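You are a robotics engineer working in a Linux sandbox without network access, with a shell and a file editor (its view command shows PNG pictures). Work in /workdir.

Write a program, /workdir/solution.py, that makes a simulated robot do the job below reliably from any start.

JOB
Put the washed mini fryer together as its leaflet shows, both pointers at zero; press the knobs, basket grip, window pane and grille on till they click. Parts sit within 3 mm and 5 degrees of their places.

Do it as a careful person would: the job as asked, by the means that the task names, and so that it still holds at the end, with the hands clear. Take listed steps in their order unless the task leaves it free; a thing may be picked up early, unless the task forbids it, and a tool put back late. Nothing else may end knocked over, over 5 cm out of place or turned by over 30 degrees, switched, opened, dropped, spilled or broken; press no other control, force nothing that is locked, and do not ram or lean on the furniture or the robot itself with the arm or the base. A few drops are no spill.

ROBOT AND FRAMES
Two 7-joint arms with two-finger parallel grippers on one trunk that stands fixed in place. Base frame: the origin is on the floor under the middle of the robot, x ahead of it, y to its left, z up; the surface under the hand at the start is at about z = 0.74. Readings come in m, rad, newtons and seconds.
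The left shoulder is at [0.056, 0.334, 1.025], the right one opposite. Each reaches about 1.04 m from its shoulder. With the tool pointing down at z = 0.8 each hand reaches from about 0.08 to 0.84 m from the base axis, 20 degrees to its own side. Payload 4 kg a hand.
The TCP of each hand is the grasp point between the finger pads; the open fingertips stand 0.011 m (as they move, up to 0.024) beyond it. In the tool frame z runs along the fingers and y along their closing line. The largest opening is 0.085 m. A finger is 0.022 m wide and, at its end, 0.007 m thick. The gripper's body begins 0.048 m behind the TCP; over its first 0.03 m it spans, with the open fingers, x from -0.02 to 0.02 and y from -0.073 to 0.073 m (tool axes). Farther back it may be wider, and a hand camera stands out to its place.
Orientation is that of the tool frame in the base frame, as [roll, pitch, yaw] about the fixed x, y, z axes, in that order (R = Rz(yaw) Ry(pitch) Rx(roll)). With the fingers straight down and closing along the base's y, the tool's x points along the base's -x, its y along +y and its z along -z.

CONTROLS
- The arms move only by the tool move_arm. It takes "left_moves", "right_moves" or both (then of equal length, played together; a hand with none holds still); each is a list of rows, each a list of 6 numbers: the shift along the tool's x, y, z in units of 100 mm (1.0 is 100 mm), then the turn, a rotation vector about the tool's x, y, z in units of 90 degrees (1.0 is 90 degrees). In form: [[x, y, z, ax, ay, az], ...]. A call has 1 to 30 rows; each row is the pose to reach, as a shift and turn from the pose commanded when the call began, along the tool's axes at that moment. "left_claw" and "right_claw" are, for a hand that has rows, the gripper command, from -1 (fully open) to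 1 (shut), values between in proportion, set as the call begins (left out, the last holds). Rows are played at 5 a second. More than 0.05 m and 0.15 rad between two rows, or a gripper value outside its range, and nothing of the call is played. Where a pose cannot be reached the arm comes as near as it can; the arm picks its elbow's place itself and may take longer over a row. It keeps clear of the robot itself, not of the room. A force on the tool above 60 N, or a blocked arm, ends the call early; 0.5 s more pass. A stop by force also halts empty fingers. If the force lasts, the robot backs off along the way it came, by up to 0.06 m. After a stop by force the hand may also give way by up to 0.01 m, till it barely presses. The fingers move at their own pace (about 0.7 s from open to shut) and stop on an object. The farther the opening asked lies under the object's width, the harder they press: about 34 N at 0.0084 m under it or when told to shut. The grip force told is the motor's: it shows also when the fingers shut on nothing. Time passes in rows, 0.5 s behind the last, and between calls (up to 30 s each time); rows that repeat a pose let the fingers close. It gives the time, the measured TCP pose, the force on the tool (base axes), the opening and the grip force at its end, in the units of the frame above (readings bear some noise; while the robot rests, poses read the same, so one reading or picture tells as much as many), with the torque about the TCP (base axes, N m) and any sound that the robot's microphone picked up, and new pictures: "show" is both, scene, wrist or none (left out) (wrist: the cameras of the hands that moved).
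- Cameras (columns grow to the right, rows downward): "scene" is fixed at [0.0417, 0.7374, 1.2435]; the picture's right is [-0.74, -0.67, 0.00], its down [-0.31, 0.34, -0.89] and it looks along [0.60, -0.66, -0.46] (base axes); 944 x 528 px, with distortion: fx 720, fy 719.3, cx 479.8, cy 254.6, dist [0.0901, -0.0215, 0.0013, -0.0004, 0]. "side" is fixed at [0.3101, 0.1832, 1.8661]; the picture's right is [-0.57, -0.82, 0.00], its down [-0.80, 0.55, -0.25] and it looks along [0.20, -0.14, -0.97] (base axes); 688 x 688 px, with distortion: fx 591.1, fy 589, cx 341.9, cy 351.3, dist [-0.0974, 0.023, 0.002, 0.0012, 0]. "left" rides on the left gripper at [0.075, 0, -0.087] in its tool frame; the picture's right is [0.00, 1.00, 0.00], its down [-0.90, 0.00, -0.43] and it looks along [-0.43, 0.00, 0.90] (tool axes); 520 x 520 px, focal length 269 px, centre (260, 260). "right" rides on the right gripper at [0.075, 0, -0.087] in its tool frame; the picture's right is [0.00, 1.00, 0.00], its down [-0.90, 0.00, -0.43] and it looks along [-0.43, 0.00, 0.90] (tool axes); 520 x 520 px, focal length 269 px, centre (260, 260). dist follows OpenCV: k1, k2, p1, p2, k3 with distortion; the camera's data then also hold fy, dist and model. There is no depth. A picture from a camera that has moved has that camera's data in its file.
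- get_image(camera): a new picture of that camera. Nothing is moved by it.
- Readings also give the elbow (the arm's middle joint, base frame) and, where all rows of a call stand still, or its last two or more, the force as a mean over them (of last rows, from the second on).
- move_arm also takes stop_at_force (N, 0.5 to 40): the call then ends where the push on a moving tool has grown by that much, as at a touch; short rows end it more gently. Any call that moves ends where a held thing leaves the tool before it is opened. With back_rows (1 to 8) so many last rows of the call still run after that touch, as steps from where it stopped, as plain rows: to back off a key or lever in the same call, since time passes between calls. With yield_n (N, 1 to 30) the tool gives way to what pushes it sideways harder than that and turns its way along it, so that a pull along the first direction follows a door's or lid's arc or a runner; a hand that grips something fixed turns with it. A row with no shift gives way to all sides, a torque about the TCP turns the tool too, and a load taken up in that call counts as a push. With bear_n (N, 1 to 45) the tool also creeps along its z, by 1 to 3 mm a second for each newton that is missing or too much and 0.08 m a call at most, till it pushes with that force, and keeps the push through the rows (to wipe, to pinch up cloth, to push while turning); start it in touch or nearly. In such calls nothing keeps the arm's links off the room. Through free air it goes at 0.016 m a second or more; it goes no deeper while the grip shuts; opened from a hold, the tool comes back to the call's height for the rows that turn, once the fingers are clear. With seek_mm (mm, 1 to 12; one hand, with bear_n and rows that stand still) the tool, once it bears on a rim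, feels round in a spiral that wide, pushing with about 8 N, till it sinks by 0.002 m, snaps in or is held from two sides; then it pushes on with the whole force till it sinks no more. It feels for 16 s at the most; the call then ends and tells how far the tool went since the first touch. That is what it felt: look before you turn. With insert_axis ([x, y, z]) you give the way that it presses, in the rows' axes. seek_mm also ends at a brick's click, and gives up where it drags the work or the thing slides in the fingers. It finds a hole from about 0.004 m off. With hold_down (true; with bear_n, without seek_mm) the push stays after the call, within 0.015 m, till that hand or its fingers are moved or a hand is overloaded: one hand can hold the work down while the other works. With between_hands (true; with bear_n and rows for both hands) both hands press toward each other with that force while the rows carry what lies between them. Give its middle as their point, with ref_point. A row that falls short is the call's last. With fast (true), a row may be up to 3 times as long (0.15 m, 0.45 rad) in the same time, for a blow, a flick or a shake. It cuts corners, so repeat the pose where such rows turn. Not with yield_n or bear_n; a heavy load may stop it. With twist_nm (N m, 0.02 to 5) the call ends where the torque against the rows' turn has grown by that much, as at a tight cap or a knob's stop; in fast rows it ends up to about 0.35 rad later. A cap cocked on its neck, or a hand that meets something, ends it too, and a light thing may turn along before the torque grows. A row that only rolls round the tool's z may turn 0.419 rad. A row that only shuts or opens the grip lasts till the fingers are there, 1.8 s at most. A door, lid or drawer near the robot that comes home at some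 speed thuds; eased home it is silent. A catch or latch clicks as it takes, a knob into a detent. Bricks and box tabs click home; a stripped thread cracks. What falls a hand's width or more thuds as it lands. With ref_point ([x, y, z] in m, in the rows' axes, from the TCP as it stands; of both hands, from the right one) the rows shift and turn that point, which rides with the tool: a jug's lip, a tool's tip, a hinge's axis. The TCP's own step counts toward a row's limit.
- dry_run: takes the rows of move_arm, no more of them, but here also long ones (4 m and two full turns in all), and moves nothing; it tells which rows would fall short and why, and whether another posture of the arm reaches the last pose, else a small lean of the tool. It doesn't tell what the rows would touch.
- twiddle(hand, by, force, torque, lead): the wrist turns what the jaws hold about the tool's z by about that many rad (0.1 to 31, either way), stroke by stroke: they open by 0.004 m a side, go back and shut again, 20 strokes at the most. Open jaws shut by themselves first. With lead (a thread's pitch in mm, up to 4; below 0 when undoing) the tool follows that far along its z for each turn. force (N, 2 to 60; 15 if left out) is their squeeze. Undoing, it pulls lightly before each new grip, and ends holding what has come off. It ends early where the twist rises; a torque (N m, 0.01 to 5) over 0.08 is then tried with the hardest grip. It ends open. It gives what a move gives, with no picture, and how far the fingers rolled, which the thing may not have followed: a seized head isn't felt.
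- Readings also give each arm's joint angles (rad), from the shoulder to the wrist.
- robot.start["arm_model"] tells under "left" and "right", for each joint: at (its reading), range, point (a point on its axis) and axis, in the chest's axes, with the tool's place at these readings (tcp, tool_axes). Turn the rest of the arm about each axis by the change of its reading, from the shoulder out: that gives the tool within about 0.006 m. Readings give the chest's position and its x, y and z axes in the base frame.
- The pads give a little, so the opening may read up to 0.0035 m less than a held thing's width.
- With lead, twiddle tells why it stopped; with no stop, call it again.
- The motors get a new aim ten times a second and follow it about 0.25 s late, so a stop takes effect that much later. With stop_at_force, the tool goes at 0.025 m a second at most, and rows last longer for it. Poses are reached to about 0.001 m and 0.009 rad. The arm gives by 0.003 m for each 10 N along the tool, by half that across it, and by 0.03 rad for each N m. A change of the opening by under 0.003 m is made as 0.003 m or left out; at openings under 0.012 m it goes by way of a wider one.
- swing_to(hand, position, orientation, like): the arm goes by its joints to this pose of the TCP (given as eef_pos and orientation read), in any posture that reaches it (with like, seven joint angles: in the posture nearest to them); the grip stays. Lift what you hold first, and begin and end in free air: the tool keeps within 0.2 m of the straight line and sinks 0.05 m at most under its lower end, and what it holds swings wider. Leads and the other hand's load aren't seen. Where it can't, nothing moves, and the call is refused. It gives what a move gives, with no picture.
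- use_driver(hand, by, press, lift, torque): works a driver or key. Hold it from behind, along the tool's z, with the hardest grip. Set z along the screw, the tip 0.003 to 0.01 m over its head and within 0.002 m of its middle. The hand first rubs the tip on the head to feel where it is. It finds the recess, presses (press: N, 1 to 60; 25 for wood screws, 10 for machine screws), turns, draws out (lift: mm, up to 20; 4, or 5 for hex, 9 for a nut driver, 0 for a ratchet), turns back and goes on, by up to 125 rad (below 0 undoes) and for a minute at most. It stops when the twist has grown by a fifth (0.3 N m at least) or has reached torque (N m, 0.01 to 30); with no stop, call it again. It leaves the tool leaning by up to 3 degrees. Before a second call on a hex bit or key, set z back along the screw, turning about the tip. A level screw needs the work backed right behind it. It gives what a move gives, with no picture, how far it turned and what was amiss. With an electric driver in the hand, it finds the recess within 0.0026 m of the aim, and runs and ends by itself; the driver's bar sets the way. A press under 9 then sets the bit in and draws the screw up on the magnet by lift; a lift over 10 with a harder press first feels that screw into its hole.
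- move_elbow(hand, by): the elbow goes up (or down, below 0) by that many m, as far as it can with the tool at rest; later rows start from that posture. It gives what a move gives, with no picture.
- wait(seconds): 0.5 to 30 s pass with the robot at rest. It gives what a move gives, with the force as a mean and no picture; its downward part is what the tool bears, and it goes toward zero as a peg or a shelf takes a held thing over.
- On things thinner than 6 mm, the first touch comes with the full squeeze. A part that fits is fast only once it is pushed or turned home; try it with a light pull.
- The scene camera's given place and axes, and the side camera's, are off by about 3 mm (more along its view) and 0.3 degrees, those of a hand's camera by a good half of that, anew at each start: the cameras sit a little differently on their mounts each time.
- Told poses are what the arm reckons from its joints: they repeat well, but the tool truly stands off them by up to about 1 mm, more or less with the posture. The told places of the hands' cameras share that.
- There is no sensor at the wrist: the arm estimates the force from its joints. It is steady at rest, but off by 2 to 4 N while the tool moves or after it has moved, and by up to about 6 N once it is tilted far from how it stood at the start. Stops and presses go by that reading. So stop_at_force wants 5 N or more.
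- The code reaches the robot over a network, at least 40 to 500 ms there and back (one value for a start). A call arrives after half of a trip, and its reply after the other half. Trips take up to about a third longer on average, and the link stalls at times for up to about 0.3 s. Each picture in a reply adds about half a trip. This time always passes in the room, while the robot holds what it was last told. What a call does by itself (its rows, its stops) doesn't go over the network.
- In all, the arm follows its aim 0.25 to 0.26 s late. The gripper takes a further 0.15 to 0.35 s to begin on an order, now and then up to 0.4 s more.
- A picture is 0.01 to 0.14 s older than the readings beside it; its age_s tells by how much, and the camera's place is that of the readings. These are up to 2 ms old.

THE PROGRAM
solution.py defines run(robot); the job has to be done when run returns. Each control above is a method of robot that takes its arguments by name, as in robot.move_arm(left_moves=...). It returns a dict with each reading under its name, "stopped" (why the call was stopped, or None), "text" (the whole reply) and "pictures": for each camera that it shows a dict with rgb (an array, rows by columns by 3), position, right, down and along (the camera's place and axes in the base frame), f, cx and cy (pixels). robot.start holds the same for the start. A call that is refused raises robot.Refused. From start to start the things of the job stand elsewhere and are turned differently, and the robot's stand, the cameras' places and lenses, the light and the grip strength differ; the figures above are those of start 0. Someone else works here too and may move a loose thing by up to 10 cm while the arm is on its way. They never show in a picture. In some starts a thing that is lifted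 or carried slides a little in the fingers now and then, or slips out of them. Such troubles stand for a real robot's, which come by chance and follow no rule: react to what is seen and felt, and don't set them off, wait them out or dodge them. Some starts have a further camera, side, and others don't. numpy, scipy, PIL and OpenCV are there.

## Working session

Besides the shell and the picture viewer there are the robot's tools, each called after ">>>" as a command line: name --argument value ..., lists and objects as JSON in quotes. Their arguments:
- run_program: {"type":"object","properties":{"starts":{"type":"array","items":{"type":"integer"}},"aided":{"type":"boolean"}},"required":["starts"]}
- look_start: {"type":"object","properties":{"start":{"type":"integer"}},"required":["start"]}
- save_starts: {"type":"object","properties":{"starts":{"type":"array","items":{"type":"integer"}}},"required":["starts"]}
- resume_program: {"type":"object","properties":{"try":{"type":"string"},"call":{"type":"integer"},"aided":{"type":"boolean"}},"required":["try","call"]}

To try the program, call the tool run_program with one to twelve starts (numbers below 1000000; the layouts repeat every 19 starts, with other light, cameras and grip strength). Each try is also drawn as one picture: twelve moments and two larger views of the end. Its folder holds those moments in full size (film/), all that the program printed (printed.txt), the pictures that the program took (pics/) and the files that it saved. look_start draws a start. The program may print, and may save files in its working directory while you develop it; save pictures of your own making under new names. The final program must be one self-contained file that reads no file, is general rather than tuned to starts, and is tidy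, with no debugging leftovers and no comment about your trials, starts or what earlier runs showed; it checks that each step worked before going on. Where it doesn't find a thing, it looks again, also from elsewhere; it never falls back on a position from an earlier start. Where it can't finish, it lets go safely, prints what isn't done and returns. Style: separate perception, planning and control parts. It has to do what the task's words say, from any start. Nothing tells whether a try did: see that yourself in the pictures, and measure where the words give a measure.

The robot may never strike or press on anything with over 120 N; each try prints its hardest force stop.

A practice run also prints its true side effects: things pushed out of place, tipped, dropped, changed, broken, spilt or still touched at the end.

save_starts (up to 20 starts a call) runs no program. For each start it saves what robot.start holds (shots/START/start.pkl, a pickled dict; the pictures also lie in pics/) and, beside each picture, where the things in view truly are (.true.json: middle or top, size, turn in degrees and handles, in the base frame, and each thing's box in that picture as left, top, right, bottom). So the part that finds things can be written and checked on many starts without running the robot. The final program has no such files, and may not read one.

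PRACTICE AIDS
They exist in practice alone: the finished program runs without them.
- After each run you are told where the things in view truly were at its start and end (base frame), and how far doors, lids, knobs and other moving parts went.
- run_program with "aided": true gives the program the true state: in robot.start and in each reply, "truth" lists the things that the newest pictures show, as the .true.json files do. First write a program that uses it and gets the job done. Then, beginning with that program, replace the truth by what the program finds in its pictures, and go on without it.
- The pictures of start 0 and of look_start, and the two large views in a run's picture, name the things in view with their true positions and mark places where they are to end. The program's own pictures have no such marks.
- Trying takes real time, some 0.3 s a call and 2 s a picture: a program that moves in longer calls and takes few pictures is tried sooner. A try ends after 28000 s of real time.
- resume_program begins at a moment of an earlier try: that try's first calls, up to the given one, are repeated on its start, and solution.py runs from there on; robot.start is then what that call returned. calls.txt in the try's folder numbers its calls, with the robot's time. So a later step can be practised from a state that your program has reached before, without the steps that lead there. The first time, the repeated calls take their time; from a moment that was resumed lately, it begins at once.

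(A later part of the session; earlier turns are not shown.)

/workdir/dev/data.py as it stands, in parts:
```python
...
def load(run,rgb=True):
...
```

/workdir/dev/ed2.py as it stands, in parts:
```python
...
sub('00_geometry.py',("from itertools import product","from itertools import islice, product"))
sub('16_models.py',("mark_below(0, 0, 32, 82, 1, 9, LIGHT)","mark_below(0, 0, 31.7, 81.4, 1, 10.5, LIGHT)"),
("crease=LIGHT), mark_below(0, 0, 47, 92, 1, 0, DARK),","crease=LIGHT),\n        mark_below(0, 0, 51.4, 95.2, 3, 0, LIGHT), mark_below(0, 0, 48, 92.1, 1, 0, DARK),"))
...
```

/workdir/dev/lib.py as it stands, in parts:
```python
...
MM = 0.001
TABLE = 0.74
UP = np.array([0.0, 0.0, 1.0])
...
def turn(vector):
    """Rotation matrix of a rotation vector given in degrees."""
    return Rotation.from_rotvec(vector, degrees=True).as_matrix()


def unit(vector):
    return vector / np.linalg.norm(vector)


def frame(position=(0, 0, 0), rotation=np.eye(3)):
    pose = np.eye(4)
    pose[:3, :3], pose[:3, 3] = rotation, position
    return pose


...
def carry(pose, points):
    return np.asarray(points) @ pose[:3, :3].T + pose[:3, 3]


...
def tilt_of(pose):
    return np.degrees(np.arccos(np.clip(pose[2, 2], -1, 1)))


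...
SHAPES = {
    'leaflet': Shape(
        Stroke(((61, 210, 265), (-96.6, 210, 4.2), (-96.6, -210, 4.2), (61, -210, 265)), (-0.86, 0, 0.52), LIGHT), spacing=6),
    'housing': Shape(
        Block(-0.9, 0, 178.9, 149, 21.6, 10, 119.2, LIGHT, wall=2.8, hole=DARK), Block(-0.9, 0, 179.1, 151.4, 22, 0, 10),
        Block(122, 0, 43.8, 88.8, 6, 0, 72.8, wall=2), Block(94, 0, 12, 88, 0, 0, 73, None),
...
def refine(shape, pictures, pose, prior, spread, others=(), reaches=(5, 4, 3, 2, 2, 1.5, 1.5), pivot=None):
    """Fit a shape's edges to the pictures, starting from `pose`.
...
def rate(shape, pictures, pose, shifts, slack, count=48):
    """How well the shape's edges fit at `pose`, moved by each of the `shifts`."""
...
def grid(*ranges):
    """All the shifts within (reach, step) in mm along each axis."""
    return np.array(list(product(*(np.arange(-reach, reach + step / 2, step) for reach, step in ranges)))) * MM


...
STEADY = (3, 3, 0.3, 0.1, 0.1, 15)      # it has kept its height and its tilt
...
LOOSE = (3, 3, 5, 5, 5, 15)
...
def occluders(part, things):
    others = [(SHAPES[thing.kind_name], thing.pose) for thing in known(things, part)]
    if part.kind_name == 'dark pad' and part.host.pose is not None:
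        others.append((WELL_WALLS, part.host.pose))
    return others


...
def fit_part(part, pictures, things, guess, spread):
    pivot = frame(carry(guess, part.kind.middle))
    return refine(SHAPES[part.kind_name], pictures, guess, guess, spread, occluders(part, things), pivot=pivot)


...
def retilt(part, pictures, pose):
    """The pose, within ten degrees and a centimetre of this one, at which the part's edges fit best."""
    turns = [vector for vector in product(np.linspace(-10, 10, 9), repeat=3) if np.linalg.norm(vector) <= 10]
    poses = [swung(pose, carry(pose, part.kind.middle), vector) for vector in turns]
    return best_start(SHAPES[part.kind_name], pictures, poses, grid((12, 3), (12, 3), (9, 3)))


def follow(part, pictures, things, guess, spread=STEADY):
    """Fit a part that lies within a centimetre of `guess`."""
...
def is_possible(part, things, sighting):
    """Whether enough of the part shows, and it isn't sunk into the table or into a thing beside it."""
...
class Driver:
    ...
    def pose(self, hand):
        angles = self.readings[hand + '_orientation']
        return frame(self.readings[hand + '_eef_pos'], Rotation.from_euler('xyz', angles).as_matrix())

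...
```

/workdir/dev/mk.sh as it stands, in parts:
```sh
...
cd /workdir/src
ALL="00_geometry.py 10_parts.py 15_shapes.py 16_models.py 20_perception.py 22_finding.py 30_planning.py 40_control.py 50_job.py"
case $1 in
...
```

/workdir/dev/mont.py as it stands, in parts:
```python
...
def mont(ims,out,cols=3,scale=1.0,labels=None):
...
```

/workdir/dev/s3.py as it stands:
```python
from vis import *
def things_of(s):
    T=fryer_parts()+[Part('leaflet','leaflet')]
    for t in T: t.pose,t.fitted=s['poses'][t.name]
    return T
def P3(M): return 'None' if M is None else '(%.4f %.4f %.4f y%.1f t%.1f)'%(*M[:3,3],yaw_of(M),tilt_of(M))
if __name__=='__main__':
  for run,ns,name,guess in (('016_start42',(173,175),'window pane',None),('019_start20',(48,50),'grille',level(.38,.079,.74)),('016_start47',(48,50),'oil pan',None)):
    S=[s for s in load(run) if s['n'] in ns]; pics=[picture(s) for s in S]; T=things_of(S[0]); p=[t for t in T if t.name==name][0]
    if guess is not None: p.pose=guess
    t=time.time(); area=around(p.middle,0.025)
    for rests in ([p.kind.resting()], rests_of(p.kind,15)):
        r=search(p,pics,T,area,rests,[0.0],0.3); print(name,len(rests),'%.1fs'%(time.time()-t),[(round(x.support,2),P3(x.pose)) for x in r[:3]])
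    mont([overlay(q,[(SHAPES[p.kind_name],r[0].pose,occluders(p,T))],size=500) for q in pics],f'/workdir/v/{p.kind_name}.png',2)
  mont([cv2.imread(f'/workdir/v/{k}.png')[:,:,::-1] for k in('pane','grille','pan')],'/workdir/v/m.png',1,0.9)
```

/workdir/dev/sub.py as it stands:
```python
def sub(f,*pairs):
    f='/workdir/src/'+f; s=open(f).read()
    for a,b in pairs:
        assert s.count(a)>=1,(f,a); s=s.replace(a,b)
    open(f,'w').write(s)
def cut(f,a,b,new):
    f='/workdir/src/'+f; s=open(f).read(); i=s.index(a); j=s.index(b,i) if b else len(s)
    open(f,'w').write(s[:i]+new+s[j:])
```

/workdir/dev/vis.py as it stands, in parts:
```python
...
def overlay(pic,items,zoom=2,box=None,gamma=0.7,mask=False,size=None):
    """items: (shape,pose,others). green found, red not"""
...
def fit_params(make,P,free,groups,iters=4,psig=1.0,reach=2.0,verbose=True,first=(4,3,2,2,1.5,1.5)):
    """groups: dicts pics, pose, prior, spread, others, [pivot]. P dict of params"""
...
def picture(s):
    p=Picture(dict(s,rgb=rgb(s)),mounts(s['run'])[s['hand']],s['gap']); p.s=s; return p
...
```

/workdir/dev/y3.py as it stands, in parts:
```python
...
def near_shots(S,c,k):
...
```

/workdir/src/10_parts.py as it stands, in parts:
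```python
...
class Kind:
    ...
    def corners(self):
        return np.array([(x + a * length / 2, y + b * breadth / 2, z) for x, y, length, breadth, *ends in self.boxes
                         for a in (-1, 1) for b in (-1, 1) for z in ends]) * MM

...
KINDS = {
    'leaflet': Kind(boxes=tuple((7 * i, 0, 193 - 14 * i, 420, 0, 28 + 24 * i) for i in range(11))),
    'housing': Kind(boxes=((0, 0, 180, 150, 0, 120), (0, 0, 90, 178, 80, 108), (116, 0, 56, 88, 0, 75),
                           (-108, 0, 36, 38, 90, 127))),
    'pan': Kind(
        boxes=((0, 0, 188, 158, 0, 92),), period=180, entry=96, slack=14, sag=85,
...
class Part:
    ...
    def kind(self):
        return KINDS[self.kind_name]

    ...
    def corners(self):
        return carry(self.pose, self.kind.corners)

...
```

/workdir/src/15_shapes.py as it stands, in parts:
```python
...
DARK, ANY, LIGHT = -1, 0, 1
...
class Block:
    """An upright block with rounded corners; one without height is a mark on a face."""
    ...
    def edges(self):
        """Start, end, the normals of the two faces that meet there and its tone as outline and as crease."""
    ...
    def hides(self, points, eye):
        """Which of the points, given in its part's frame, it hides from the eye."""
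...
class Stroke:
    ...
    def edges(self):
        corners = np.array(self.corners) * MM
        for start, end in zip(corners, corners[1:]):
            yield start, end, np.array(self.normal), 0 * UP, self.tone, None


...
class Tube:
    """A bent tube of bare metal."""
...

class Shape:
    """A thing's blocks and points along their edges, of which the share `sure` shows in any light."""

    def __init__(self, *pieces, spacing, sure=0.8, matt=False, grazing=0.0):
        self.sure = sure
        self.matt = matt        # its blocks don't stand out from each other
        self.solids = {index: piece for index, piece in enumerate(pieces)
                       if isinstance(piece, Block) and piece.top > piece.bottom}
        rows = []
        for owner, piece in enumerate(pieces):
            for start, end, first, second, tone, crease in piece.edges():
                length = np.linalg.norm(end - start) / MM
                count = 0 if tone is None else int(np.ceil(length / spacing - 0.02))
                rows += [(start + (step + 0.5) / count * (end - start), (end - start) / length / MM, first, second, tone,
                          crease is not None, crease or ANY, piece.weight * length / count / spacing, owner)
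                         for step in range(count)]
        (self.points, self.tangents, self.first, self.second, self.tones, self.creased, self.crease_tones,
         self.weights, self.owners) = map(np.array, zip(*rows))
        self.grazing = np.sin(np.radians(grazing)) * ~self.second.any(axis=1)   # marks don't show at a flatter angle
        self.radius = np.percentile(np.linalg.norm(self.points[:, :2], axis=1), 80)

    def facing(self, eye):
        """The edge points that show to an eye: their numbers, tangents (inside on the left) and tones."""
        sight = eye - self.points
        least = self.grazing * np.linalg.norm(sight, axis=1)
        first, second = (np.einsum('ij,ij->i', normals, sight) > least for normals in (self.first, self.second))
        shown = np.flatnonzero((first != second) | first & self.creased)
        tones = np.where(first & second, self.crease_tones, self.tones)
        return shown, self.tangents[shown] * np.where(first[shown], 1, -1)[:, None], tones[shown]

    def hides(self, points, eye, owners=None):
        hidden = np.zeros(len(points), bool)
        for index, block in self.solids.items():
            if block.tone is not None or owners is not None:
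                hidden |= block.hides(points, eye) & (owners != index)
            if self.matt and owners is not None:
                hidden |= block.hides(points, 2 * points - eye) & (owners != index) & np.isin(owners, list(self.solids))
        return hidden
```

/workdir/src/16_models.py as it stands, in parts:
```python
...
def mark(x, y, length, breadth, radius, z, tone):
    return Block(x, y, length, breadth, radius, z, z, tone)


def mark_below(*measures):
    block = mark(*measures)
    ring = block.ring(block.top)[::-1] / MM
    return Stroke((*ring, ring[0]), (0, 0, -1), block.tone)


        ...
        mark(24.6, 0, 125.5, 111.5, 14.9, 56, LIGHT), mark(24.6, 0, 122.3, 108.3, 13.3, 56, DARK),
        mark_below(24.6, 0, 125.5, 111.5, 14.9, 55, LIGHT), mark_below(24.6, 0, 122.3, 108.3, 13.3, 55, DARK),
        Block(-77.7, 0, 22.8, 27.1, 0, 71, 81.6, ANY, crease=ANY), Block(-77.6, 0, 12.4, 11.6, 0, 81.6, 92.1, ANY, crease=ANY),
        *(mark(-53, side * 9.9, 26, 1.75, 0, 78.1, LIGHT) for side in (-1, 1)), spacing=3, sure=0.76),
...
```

>>> run_program --starts '[116,117,118,119,120,121,122,123]' --aided true

```text
start 116: the program ran to its end; ended at 504 s after 172 calls; force stops 0; side effects: none; picture: runs/026_start116/film.png
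truly, at the start (base frame, m): enamel oil pan middle [0.563, 0.154, 0.786], turned -87.0 degrees; heating unit middle [0.602, -0.217, 0.809], turned -86.0 degrees; small mesh basket middle [0.541, 0.337, 0.786], turned -87.0 degrees; mini fryer cover middle [0.449, -0.409, 0.767], turned -102.0 degrees; grease filter pad middle [0.84, 0.251, 0.756], turned -86.0 degrees; charcoal filter pad middle [0.832, 0.366, 0.756], turned -86.0 degrees; pointer knob middle [0.749, 0.169, 0.748], turned -120.0 degrees; pointer knob middle [0.743, 0.092, 0.748], turned -109.0 degrees; basket grip middle [0.698, 0.324, 0.749], turned 157.0 degrees; window pane middle [0.631, -0.427, 0.746], turned -106.0 degrees; vent grille middle [0.774, -0.409, 0.746], turned -117.0 degrees; mini fryer housing middle [0.603, -0.05, 0.803], turned -90.0 degrees
truly, at the end (base frame, m): enamel oil pan middle [0.593, -0.048, 0.817], turned -90.0 degrees; heating unit middle [0.635, -0.049, 0.848], turned -90.0 degrees; small mesh basket middle [0.541, 0.337, 0.786], turned -87.0 degrees; mini fryer cover middle [0.449, -0.409, 0.767], turned -102.0 degrees; grease filter pad middle [0.84, 0.251, 0.756], turned -86.0 degrees; charcoal filter pad middle [0.832, 0.366, 0.756], turned -86.0 degrees; pointer knob middle [0.749, 0.169, 0.748], turned -120.0 degrees; pointer knob middle [0.743, 0.092, 0.748], turned -109.0 degrees; basket grip middle [0.698, 0.324, 0.749], turned 157.0 degrees; window pane middle [0.631, -0.427, 0.746], turned -106.0 degrees; vent grille middle [0.774, -0.409, 0.746], turned -117.0 degrees; golden spring roll middle [0.546, 0.495, 0.755], turned -3.0 degrees; golden spring roll middle [0.543, 0.543, 0.755], turned 2.0 degrees; small nugget middle [0.641, 0.503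, 0.754], turned 4.0 degrees; golden spring roll middle [0.546, 0.591, 0.755], turned -2.0 degrees; draining tray middle [0.61, 0.567, 0.746], turned -90.0 degrees
the heating unit has moved; trying again
the heating unit is not in the fingers; trying again
test part done

start 117: the program ran to its end; ended at 457 s after 155 calls; force stops 0; side effects: none; picture: runs/026_start117/film.png
truly, at the start (base frame, m): enamel oil pan middle [0.596, 0.147, 0.786], turned -99.0 degrees; heating unit middle [0.618, -0.236, 0.809], turned -90.0 degrees; small mesh basket middle [0.513, 0.353, 0.786], turned -78.0 degrees; mini fryer cover middle [0.556, -0.414, 0.767], turned -84.0 degrees; grease filter pad middle [0.78, 0.258, 0.756], turned -87.0 degrees; charcoal filter pad middle [0.774, 0.373, 0.756], turned -87.0 degrees; pointer knob middle [0.74, 0.154, 0.748], turned -99.0 degrees; pointer knob middle [0.742, 0.074, 0.748], turned -103.0 degrees; basket grip middle [0.666, 0.316, 0.749], turned -161.0 degrees; window pane middle [0.709, -0.432, 0.746], turned -94.0 degrees; vent grille middle [0.805, -0.372, 0.746], turned -87.0 degrees; mini fryer housing middle [0.603, -0.05, 0.803], turned -90.0 degrees; mini fryer leaflet middle [0.902, -0.05, 0.873], turned -90.0 degrees
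truly, at the end (base frame, m): enamel oil pan middle [0.593, -0.05, 0.817], turned -90.0 degrees; heating unit middle [0.636, -0.05, 0.848], turned -90.0 degrees; small mesh basket middle [0.513, 0.353, 0.786], turned -78.0 degrees; mini fryer cover middle [0.55, -0.417, 0.767], turned -82.0 degrees; grease filter pad middle [0.78, 0.258, 0.756], turned -87.0 degrees; charcoal filter pad middle [0.774, 0.373, 0.756], turned -87.0 degrees; pointer knob middle [0.74, 0.154, 0.748], turned -99.0 degrees; pointer knob middle [0.742, 0.074, 0.748], turned -103.0 degrees; basket grip middle [0.666, 0.316, 0.749], turned -161.0 degrees; window pane middle [0.709, -0.432, 0.746], turned -94.0 degrees; vent grille middle [0.805, -0.372, 0.746], turned -87.0 degrees; golden spring roll middle [0.546, 0.495, 0.755], turned -3.0 degrees; golden spring roll middle [0.543, 0.543, 0.755], turned 2.0 degrees; small nugget middle [0.641, 0.503, 0.754], turned 4.0 degrees; golden spring roll middle [0.546, 0.591, 0.755], turned -2.0 degrees; draining tray middle [0.61, 0.567, 0.746], turned -90.0 degrees
the heating unit is not in the fingers; trying again
test part done

start 118: the program ran to its end; ended at 505 s after 194 calls; force stops 0; side effects: none; picture: runs/026_start118/film.png
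truly, at the start (base frame, m): enamel oil pan middle [0.522, 0.149, 0.786], turned -94.0 degrees; heating unit middle [0.532, -0.228, 0.809], turned -95.0 degrees; small mesh basket middle [0.553, 0.344, 0.786], turned -97.0 degrees; mini fryer cover middle [0.537, -0.411, 0.767], turned -88.0 degrees; grease filter pad middle [0.833, 0.245, 0.756], turned -111.0 degrees; charcoal filter pad middle [0.875, 0.352, 0.756], turned -111.0 degrees; pointer knob middle [0.653, 0.156, 0.748], turned -86.0 degrees; pointer knob middle [0.722, 0.081, 0.748], turned -106.0 degrees; basket grip middle [0.691, 0.26, 0.749], turned -167.0 degrees; window pane middle [0.711, -0.406, 0.746], turned -89.0 degrees; vent grille middle [0.736, -0.277, 0.746], turned -80.0 degrees; mini fryer housing middle [0.603, -0.05, 0.803], turned -90.0 degrees; golden spring roll middle [0.546, 0.495, 0.755], turned -3.0 degrees; golden spring roll middle [0.543, 0.543, 0.755], turned 2.0 degrees; small nugget middle [0.641, 0.503, 0.754], turned 4.0 degrees
truly, at the end (base frame, m): enamel oil pan middle [0.594, -0.05, 0.817], turned -90.0 degrees; heating unit middle [0.635, -0.049, 0.848], turned -91.0 degrees; small mesh basket middle [0.553, 0.344, 0.786], turned -97.0 degrees; mini fryer cover middle [0.537, -0.411, 0.767], turned -88.0 degrees; grease filter pad middle [0.833, 0.245, 0.756], turned -111.0 degrees; charcoal filter pad middle [0.875, 0.352, 0.756], turned -111.0 degrees; pointer knob middle [0.653, 0.156, 0.748], turned -86.0 degrees; pointer knob middle [0.722, 0.081, 0.748], turned -106.0 degrees; basket grip middle [0.691, 0.26, 0.749], turned -167.0 degrees; window pane middle [0.697, -0.421, 0.746], turned -78.0 degrees; vent grille middle [0.773, -0.33, 0.745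], turned -153.0 degrees; golden spring roll middle [0.546, 0.495, 0.755], turned -3.0 degrees; golden spring roll middle [0.543, 0.543, 0.755], turned 2.0 degrees; small nugget middle [0.641, 0.503, 0.754], turned 4.0 degrees; draining tray middle [0.61, 0.567, 0.746], turned -90.0 degrees; small nugget middle [0.641, 0.567, 0.754], turned -10.0 degrees
the heating unit is not in the fingers; trying again
test part done

start 119: the program ran to its end; ended at 777 s after 271 calls; force stops 0; side effects: none; picture: runs/026_start119/film.png
truly, at the start (base frame, m): enamel oil pan middle [0.547, 0.152, 0.786], turned -92.0 degrees; heating unit middle [0.584, -0.217, 0.809], turned -87.0 degrees; small mesh basket middle [0.488, 0.344, 0.786], turned -96.0 degrees; mini fryer cover middle [0.56, -0.392, 0.767], turned -86.0 degrees; grease filter pad middle [0.785, 0.277, 0.756], turned -93.0 degrees; charcoal filter pad middle [0.791, 0.392, 0.756], turned -93.0 degrees; pointer knob middle [0.685, 0.148, 0.748], turned -117.0 degrees; pointer knob middle [0.725, 0.092, 0.748], turned -69.0 degrees; basket grip middle [0.688, 0.243, 0.749], turned 172.0 degrees; window pane middle [0.71, -0.425, 0.746], turned -97.0 degrees; vent grille middle [0.803, -0.395, 0.746], turned -117.0 degrees; mini fryer housing middle [0.603, -0.05, 0.803], turned -90.0 degrees; golden spring roll middle [0.546, 0.495, 0.755], turned -3.0 degrees; golden spring roll middle [0.543, 0.543, 0.755], turned 2.0 degrees; small nugget middle [0.641, 0.503, 0.754], turned 4.0 degrees; golden spring roll middle [0.546, 0.591, 0.755], turned -2.0 degrees
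truly, at the end (base frame, m): enamel oil pan middle [0.594, -0.049, 0.817], turned -90.0 degrees; heating unit middle [0.636, -0.049, 0.848], turned -90.0 degrees; small mesh basket middle [0.528, 0.159, 0.797], turned -146.0 degrees; mini fryer cover middle [0.56, -0.392, 0.767], turned -86.0 degrees; grease filter pad middle [0.785, 0.277, 0.756], turned -93.0 degrees; charcoal filter pad middle [0.791, 0.392, 0.756], turned -93.0 degrees; pointer knob middle [0.685, 0.148, 0.748], turned -117.0 degrees; pointer knob middle [0.725, 0.092, 0.748], turned -69.0 degrees; basket grip middle [0.688, 0.243, 0.749], turned 172.0 degrees; window pane middle [0.71, -0.425, 0.746], turned -97.0 degrees; vent grille middle [0.803, -0.395, 0.746], turned -117.0 degrees; golden spring roll middle [0.546, 0.495, 0.755], turned -3.0 degrees; golden spring roll middle [0.543, 0.543, 0.755], turned 2.0 degrees; small nugget middle [0.641, 0.503, 0.754], turned 4.0 degrees; golden spring roll middle [0.546, 0.591, 0.755], turned -2.0 degrees; draining tray middle [0.61, 0.567, 0.746], turned -90.0 degrees
the basket is not in the fingers; trying again
the basket is not to be seen; trying again
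the basket is not to be seen; trying again
the basket is not to be seen; trying again
Not done basket

start 120: the program ran to its end; ended at 273 s after 112 calls; force stops 0; side effects: none; picture: runs/026_start120/film.png
truly, at the start (base frame, m): enamel oil pan middle [0.564, 0.15, 0.786], turned -92.0 degrees; heating unit middle [0.529, -0.224, 0.809], turned -91.0 degrees; small mesh basket middle [0.557, 0.338, 0.786], turned -72.0 degrees; mini fryer cover middle [0.527, -0.405, 0.767], turned -90.0 degrees; grease filter pad middle [0.802, 0.245, 0.756], turned -119.0 degrees; charcoal filter pad middle [0.858, 0.345, 0.756], turned -119.0 degrees; pointer knob middle [0.712, 0.072, 0.748], turned -112.0 degrees; pointer knob middle [0.69, 0.176, 0.748], turned -93.0 degrees; basket grip middle [0.714, 0.355, 0.749], turned -169.0 degrees; window pane middle [0.706, -0.421, 0.746], turned -92.0 degrees; vent grille middle [0.72, -0.268, 0.746], turned -87.0 degrees; mini fryer housing middle [0.603, -0.05, 0.803], turned -90.0 degrees; golden spring roll middle [0.546, 0.495, 0.755], turned -3.0 degrees; golden spring roll middle [0.543, 0.543, 0.755], turned 2.0 degrees
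truly, at the end (base frame, m): enamel oil pan middle [0.593, -0.051, 0.817], turned -90.0 degrees; heating unit middle [0.635, -0.05, 0.848], turned -90.0 degrees; small mesh basket middle [0.557, 0.338, 0.786], turned -72.0 degrees; mini fryer cover middle [0.527, -0.405, 0.767], turned -90.0 degrees; grease filter pad middle [0.802, 0.245, 0.756], turned -119.0 degrees; charcoal filter pad middle [0.858, 0.345, 0.756], turned -119.0 degrees; pointer knob middle [0.712, 0.072, 0.748], turned -112.0 degrees; pointer knob middle [0.69, 0.176, 0.748], turned -93.0 degrees; basket grip middle [0.714, 0.355, 0.749], turned -169.0 degrees; window pane middle [0.706, -0.421, 0.746], turned -92.0 degrees; vent grille middle [0.72, -0.268, 0.746], turned -87.0 degrees; golden spring roll middle [0.546, 0.495, 0.755], turned -3.0 degrees; golden spring roll middle [0.543, 0.543, 0.755], turned 2.0 degrees; small nugget middle [0.641, 0.503, 0.754], turned 4.0 degrees; golden spring roll middle [0.546, 0.591, 0.755], turned -2.0 degrees; draining tray middle [0.61, 0.567, 0.746], turned -90.0 degrees
the heating unit is not in the fingers; trying again
test part done

start 121: the program ran to its end; ended at 658 s after 204 calls; force stops 0; side effects: none; picture: runs/026_start121/film.png
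truly, at the start (base frame, m): enamel oil pan middle [0.504, 0.152, 0.786], turned -90.0 degrees; heating unit middle [0.536, -0.231, 0.809], turned -95.0 degrees; small mesh basket middle [0.558, 0.355, 0.786], turned -77.0 degrees; mini fryer cover middle [0.495, -0.41, 0.767], turned -95.0 degrees; grease filter pad middle [0.777, 0.266, 0.756], turned -99.0 degrees; charcoal filter pad middle [0.796, 0.379, 0.756], turned -99.0 degrees; pointer knob middle [0.697, 0.195, 0.748], turned -67.0 degrees; pointer knob middle [0.646, 0.184, 0.748], turned -106.0 degrees; basket grip middle [0.707, 0.304, 0.749], turned 173.0 degrees; window pane middle [0.667, -0.37, 0.746], turned -61.0 degrees; vent grille middle [0.835, -0.403, 0.746], turned -96.0 degrees; golden spring roll middle [0.546, 0.495, 0.755], turned -3.0 degrees; small nugget middle [0.641, 0.503, 0.754], turned 4.0 degrees; golden spring roll middle [0.543, 0.543, 0.755], turned 2.0 degrees; mini fryer housing middle [0.603, -0.05, 0.803], turned -90.0 degrees; small nugget middle [0.709, 0.503, 0.754], turned -3.0 degrees
truly, at the end (base frame, m): enamel oil pan middle [0.594, -0.05, 0.817], turned -90.0 degrees; heating unit middle [0.637, -0.051, 0.848], turned -90.0 degrees; small mesh basket middle [0.558, 0.355, 0.786], turned -77.0 degrees; mini fryer cover middle [0.495, -0.41, 0.767], turned -95.0 degrees; grease filter pad middle [0.777, 0.266, 0.756], turned -99.0 degrees; charcoal filter pad middle [0.796, 0.379, 0.756], turned -99.0 degrees; pointer knob middle [0.697, 0.195, 0.748], turned -67.0 degrees; pointer knob middle [0.646, 0.184, 0.748], turned -106.0 degrees; basket grip middle [0.707, 0.304, 0.749], turned 173.0 degrees; window pane middle [0.667, -0.37, 0.746], turned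 -61.0 degrees; vent grille middle [0.835, -0.403, 0.746], turned -96.0 degrees; golden spring roll middle [0.546, 0.495, 0.755], turned -3.0 degrees; golden spring roll middle [0.543, 0.543, 0.755], turned 2.0 degrees; small nugget middle [0.641, 0.503, 0.754], turned 4.0 degrees; golden spring roll middle [0.546, 0.591, 0.755], turned -2.0 degrees; draining tray middle [0.61, 0.567, 0.746], turned -90.0 degrees
the heating unit is not in the fingers; trying again
the fingers met something above the heating unit; trying again
the heating unit is not in the fingers; trying again
test part done

start 122: the program ran to its end; ended at 566 s after 169 calls; force stops 0; side effects: none; picture: runs/026_start122/film.png
truly, at the start (base frame, m): enamel oil pan middle [0.502, 0.145, 0.786], turned -97.0 degrees; heating unit middle [0.603, -0.226, 0.809], turned -90.0 degrees; small mesh basket middle [0.483, 0.337, 0.786], turned -102.0 degrees; mini fryer cover middle [0.478, -0.41, 0.767], turned -85.0 degrees; grease filter pad middle [0.78, 0.246, 0.756], turned -92.0 degrees; charcoal filter pad middle [0.783, 0.361, 0.756], turned -92.0 degrees; pointer knob middle [0.702, 0.158, 0.748], turned -60.0 degrees; pointer knob middle [0.726, 0.104, 0.748], turned -75.0 degrees; basket grip middle [0.682, 0.347, 0.749], turned 177.0 degrees; window pane middle [0.664, -0.422, 0.746], turned -122.0 degrees; vent grille middle [0.88, -0.366, 0.746], turned -57.0 degrees; mini fryer housing middle [0.603, -0.05, 0.803], turned -90.0 degrees; mini fryer leaflet middle [0.896, -0.063, 0.873], turned -91.0 degrees
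truly, at the end (base frame, m): enamel oil pan middle [0.592, -0.049, 0.817], turned -90.0 degrees; heating unit middle [0.635, -0.05, 0.848], turned -90.0 degrees; small mesh basket middle [0.483, 0.337, 0.786], turned -102.0 degrees; mini fryer cover middle [0.478, -0.41, 0.767], turned -85.0 degrees; grease filter pad middle [0.78, 0.246, 0.756], turned -92.0 degrees; charcoal filter pad middle [0.783, 0.361, 0.756], turned -92.0 degrees; pointer knob middle [0.702, 0.158, 0.748], turned -60.0 degrees; pointer knob middle [0.726, 0.104, 0.748], turned -75.0 degrees; basket grip middle [0.682, 0.347, 0.749], turned 177.0 degrees; window pane middle [0.664, -0.422, 0.746], turned -122.0 degrees; vent grille middle [0.88, -0.366, 0.746], turned -57.0 degrees; golden spring roll middle [0.546, 0.495, 0.755], turned -3.0 degrees; golden spring roll middle [0.543, 0.543, 0.755], turned 2.0 degrees; small nugget middle [0.641, 0.503, 0.754], turned 4.0 degrees; golden spring roll middle [0.546, 0.591, 0.755], turned -2.0 degrees; draining tray middle [0.61, 0.567, 0.746], turned -90.0 degrees
the heating unit is not in the fingers; trying again
test part done

start 123: the program ran to its end; ended at 1031 s after 322 calls; force stops 0; side effects: none; picture: runs/026_start123/film.png
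truly, at the start (base frame, m): enamel oil pan middle [0.499, 0.156, 0.786], turned -97.0 degrees; heating unit middle [0.545, -0.226, 0.809], turned -90.0 degrees; small mesh basket middle [0.563, 0.341, 0.786], turned -84.0 degrees; mini fryer cover middle [0.523, -0.418, 0.767], turned -81.0 degrees; grease filter pad middle [0.813, 0.26, 0.756], turned -79.0 degrees; charcoal filter pad middle [0.791, 0.373, 0.756], turned -79.0 degrees; pointer knob middle [0.723, 0.168, 0.748], turned -98.0 degrees; pointer knob middle [0.682, 0.093, 0.748], turned -59.0 degrees; basket grip middle [0.66, 0.186, 0.749], turned -158.0 degrees; window pane middle [0.694, -0.45, 0.746], turned -119.0 degrees; vent grille middle [0.708, -0.307, 0.746], turned -96.0 degrees; mini fryer housing middle [0.603, -0.05, 0.803], turned -90.0 degrees; golden spring roll middle [0.546, 0.495, 0.755], turned -3.0 degrees; golden spring roll middle [0.543, 0.543, 0.755], turned 2.0 degrees; small nugget middle [0.641, 0.503, 0.754], turned 4.0 degrees; golden spring roll middle [0.546, 0.591, 0.755], turned -2.0 degrees
truly, at the end (base frame, m): enamel oil pan middle [0.593, -0.051, 0.817], turned -90.0 degrees; heating unit middle [0.636, -0.049, 0.848], turned -91.0 degrees; small mesh basket middle [0.541, 0.105, 0.811], turned -81.0 degrees; mini fryer cover middle [0.523, -0.418, 0.767], turned -81.0 degrees; grease filter pad middle [0.813, 0.26, 0.756], turned -79.0 degrees; charcoal filter pad middle [0.791, 0.373, 0.756], turned -79.0 degrees; pointer knob middle [0.723, 0.168, 0.748], turned -98.0 degrees; pointer knob middle [0.682, 0.093, 0.748], turned -59.0 degrees; basket grip middle [0.66, 0.186, 0.749], turned -158.0 degrees; window pane middle [0.694, -0.45, 0.746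], turned -119.0 degrees; vent grille middle [0.708, -0.307, 0.746], turned -96.0 degrees; golden spring roll middle [0.546, 0.495, 0.755], turned -3.0 degrees; golden spring roll middle [0.543, 0.543, 0.755], turned 2.0 degrees; small nugget middle [0.641, 0.503, 0.754], turned 4.0 degrees; golden spring roll middle [0.546, 0.591, 0.755], turned -2.0 degrees; draining tray middle [0.61, 0.567, 0.746], turned -90.0 degrees
the basket is not in the fingers; trying again
the basket is not to be seen; trying again
the basket is not to be seen; trying again
the basket is not to be seen; trying again
Not done basket
```

```bash
cd /workdir/dev; cat > z1.py <<'EOF'
from s3 import *
from y3 import near_shots
if __name__=='__main__':
  ims=[]; OUT={}
  for run in ('026_start119','026_start123'):
    S=load(run); S=[s for s in S if any(t['name']=='small mesh basket' and t['tilt']>10 for t in s['truth']) and s['gap']>.08]; t=[t for t in S[0]['truth'] if t['name']=='small mesh basket'][0]; c=np.array(t['centre']); a=S[0]['n']
    ss=near_shots(S,c,4); pics=[picture(s) for s in ss]; T=things_of(ss[0]); p=[x for x in T if x.name=='basket'][0]; sh=SHAPES['basket']
    cand=[]
    for side in range(0,360,10):
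        for yaw in range(0,360,6):
            R=turn(UP*yaw)@turn(turn(UP*side)[1]*t['tilt']); P=frame(c-R@p.kind.middle,R)
            cand.append((rate(sh,pics,P,grid((6,6),(6,6),(0,1)),4,96).max(),P))
    cand.sort(key=lambda x:-x[0]); res=[]
    for _,P in cand[:5]:
        s=follow(p,pics,T,retilt(p,pics,P),LOOSE)
        for _ in range(3): s=fit_part(p,pics,T,s.pose,LOOSE)
        res.append(s)
    s=max(res,key=lambda s:s.support); p.pose=s.pose; OUT[run,a]=s.pose
    v=[fit_part(p,[q],T,s.pose,STEADY) for q in pics]
    print(run,a,'tilt',t['tilt'],'%.1f'%tilt_of(s.pose),'up',s.pose[2,:3].round(3),'dmid',((p.middle-c)*1e3).round(0),'low %.1f'%((p.corners[:,2].min()-TABLE)*1e3),'sup %.2f'%s.support,[(round(float(x.support),2),round(float(x.seen),2)) for x in v],'poss',is_possible(p,T,s),flush=True)
    ims+=[cv2.resize(overlay(q,[(sh,s.pose,occluders(p,T))],size=380),(380,380)) for q in pics]
  pickle.dump(OUT,open('basket_true2.pkl','wb')); mont(ims,'/workdir/v/m.png',4)
EOF
python z1.py; grep -h "NOTE DROP" ../runs/026*/log.txt
```

```text
026_start119 122 tilt 90 89.8 up [ 0.016 -1.     0.004] dmid [-2.  1.  1.] low -0.1 sup 0.46 [(0.49, 1.0), (0.44, 1.0), (0.45, 1.0), (0.44, 1.0)] poss True
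026_start123 106 tilt 63 62.1 up [-0.018 -0.883  0.468] dmid [ 2. -1. -0.] low -3.2 sup 0.69 [(0.73, 1.0), (0.71, 1.0), (0.72, 1.0), (0.64, 1.0)] poss True
NOTE DROP heating unit frac 0.72 (0.6361 -0.1516 0.8824 y0.3 t0.3)
NOTE DROP heating unit frac 0.39 (0.6352 -0.1830 0.8823 y0.4 t0.2)
NOTE DROP heating unit frac 0.37 (0.5678 -0.1688 0.8862 y-3.3 t0.4)
NOTE DROP basket frac 0.77 (0.5594 0.0562 0.8944 y0.5 t0.6)
NOTE DROP heating unit frac 0.19 (0.5441 -0.1979 0.8820 y-1.1 t0.3)
NOTE DROP heating unit frac 0.48 (0.6350 -0.2259 0.8823 y0.1 t0.3)
NOTE DROP heating unit frac 0.61 (0.6227 -0.1230 0.8855 y0.2 t0.3)
NOTE DROP basket frac 0.79 (0.5595 0.0377 0.8915 y-0.4 t0.3)
```

View /workdir/v/m.png

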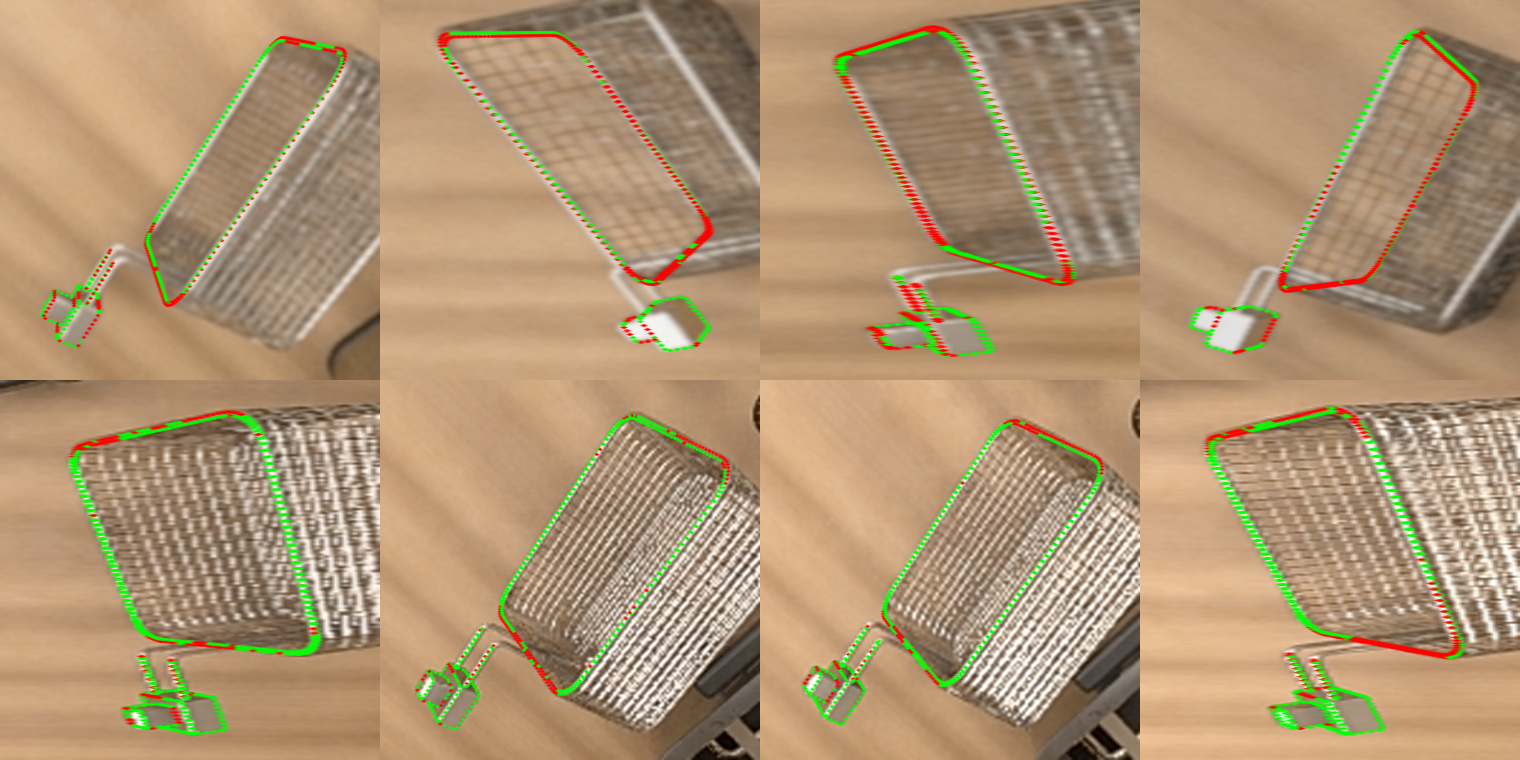

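```bash
cd /workdir; cp -r src src_v8; cd dev; python - <<'EOF'
from sub import *
cut('15_shapes.py','class Shape:','    def hides(self, points, eye, owners=None)','''class Shape:
    """A thing's blocks and points along their edges, of which the share `sure` shows in any light.

    To an eye less than `grazing` degrees above them its marks don't show, but the pieces in `flank` do.
    """

    def __init__(self, *pieces, spacing, sure=0.8, matt=False, grazing=0.0, flank=()):
        self.sure, self.grazing = sure, grazing
        self.matt = matt        # its blocks don't stand out from each other
        self.solids = {index: piece for index, piece in enumerate(pieces)
                       if isinstance(piece, Block) and piece.top > piece.bottom}
        rows = []
        for owner, piece in enumerate(pieces + flank):
            for start, end, first, second, tone, crease in piece.edges():
                length = np.linalg.norm(end - start) / MM
                count = 0 if tone is None else int(np.ceil(length / spacing - 0.02))
                rows += [(start + (step + 0.5) / count * (end - start), (end - start) / length / MM, first, second, tone,
                          crease is not None, crease or ANY, piece.weight * length / count / spacing, owner)
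                         for step in range(count)]
        (self.points, self.tangents, self.first, self.second, self.tones, self.creased, self.crease_tones,
         self.weights, self.owners) = map(np.array, zip(*rows))
        self.marks, self.flank = ~self.second.any(axis=1), self.owners >= len(pieces)
        self.radius = np.percentile(np.linalg.norm(self.points[~self.flank, :2], axis=1), 80)

    def facing(self, eye):
        """The edge points that show to an eye: their numbers, tangents (inside on the left) and tones."""
        sight = eye - self.points
        first, second = (np.einsum('ij,ij->i', normals, sight) > 0 for normals in (self.first, self.second))
        left_out = self.marks if self.grazing and unit(sight.mean(axis=0))[2] < np.sin(np.radians(self.grazing)) else self.flank
        shown = np.flatnonzero(((first != second) | first & self.creased) & ~left_out)
        tones = np.where(first & second, self.crease_tones, self.tones)
        return shown, self.tangents[shown] * np.where(first[shown], 1, -1)[:, None], tones[shown]

''')
sub('16_models.py',("\n        mark_below(24.6, 0, 125.5, 111.5, 14.9, 55, LIGHT), mark_below(24.6, 0, 122.3, 108.3, 13.3, 55, DARK),",""))
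EOF
cat > z2.py <<'EOF'
from s3 import *
from y3 import near_shots
B=pickle.load(open('basket_true2.pkl','rb')); B['025_start115',496]=pickle.load(open('basket_true.pkl','rb'))
G=[]
for (run,a),P in B.items():
    S=[s for s in load(run) if s['n']>=a and s['gap']>.08]; ss=near_shots(S,carry(P,KINDS['basket'].middle),4); T=things_of(ss[0]); p=[x for x in T if x.name=='basket'][0]
    G.append(dict(pics=[picture(s) for s in ss],pose=P,prior=P,spread=(3,3,3,3,3,3),others=occluders(p,T)))
def make(Q,parts='obw'):
    ring=mark(24.6,0,123.9,109.9,14,Q['rz'],DARK).ring(Q['rz'])/MM
    fl=dict(o=(Block(24.6,0,Q['L'],Q['W'],14,Q['b'],Q['t'],ANY,flare=Q['f']),),b=(Tube((*ring,ring[0]),Q['th']),),
      w=tuple(Tube(((Q['x0'],s*9.9,Q['z0']),(Q['x0'],s*9.9,Q['z1']),(-66,s*9.9,Q['z1'])),2) for s in(-1,1)))
    return Shape(mark(24.6, 0, 125.5, 111.5, 14.9, 56, LIGHT), mark(24.6, 0, 122.3, 108.3, 13.3, 56, DARK),
        Block(-77.7, 0, 22.8, 27.1, 0, 71, 81.6, ANY, crease=ANY), Block(-77.6, 0, 12.4, 11.6, 0, 81.6, 92.1, ANY, crease=ANY),
        *(mark(-53, side * 9.9, 26, 1.75, 0, 78.1, LIGHT) for side in (-1, 1)), spacing=3, sure=0.76,grazing=40,flank=sum((fl[k] for k in parts),()))
Q=dict(L=125,W=111,b=0.5,t=56.5,f=0.01,rz=55.5,th=2.4,x0=-38,z0=56,z1=77.5)
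if __name__=='__main__':
    Q=fit_params(make,Q,['L','W','b','t','f','rz','x0','z1'],G,iters=4,psig=2)
    for parts in ('obw','ow','bw'):
        sh=make(Q,parts); print(parts,[[round(float(refine(sh,[q],g['pose'],g['pose'],STEADY,g['others']).support),2) for q in g['pics']] for g in G])
    sh=make(Q); mont([cv2.resize(overlay(q,[(sh,g['pose'],g['others'])],size=380),(380,380)) for g in G for q in g['pics']],'/workdir/v/m.png',4)
EOF
python z2.py
```

```text
0 support 0.733 min 0.65 maxstep 0.96
3 support 0.758 min 0.69 maxstep 0.26
{'L': 125.88, 'W': 111.74, 'b': 1.84, 't': 56.59, 'f': 0.11, 'rz': 55.95, 'th': 2.4, 'x0': -37.59, 'z0': 56.0, 'z1': 78.22}
drift mean [ 0.6   0.25 -0.26  0.06 -0.25 -0.46] sd [0.45 0.1  0.29 0.18 0.55 1.52]
obw [[0.71, 0.74, 0.7, 0.78], [0.78, 0.78, 0.83, 0.8], [0.82, 0.87, 0.78]]
ow [[0.72, 0.72, 0.75, 0.84], [0.79, 0.8, 0.82, 0.81], [0.82, 0.88, 0.78]]
bw [[0.65, 0.68, 0.71, 0.66], [0.83, 0.76, 0.83, 0.79], [0.8, 0.84, 0.78]]
```

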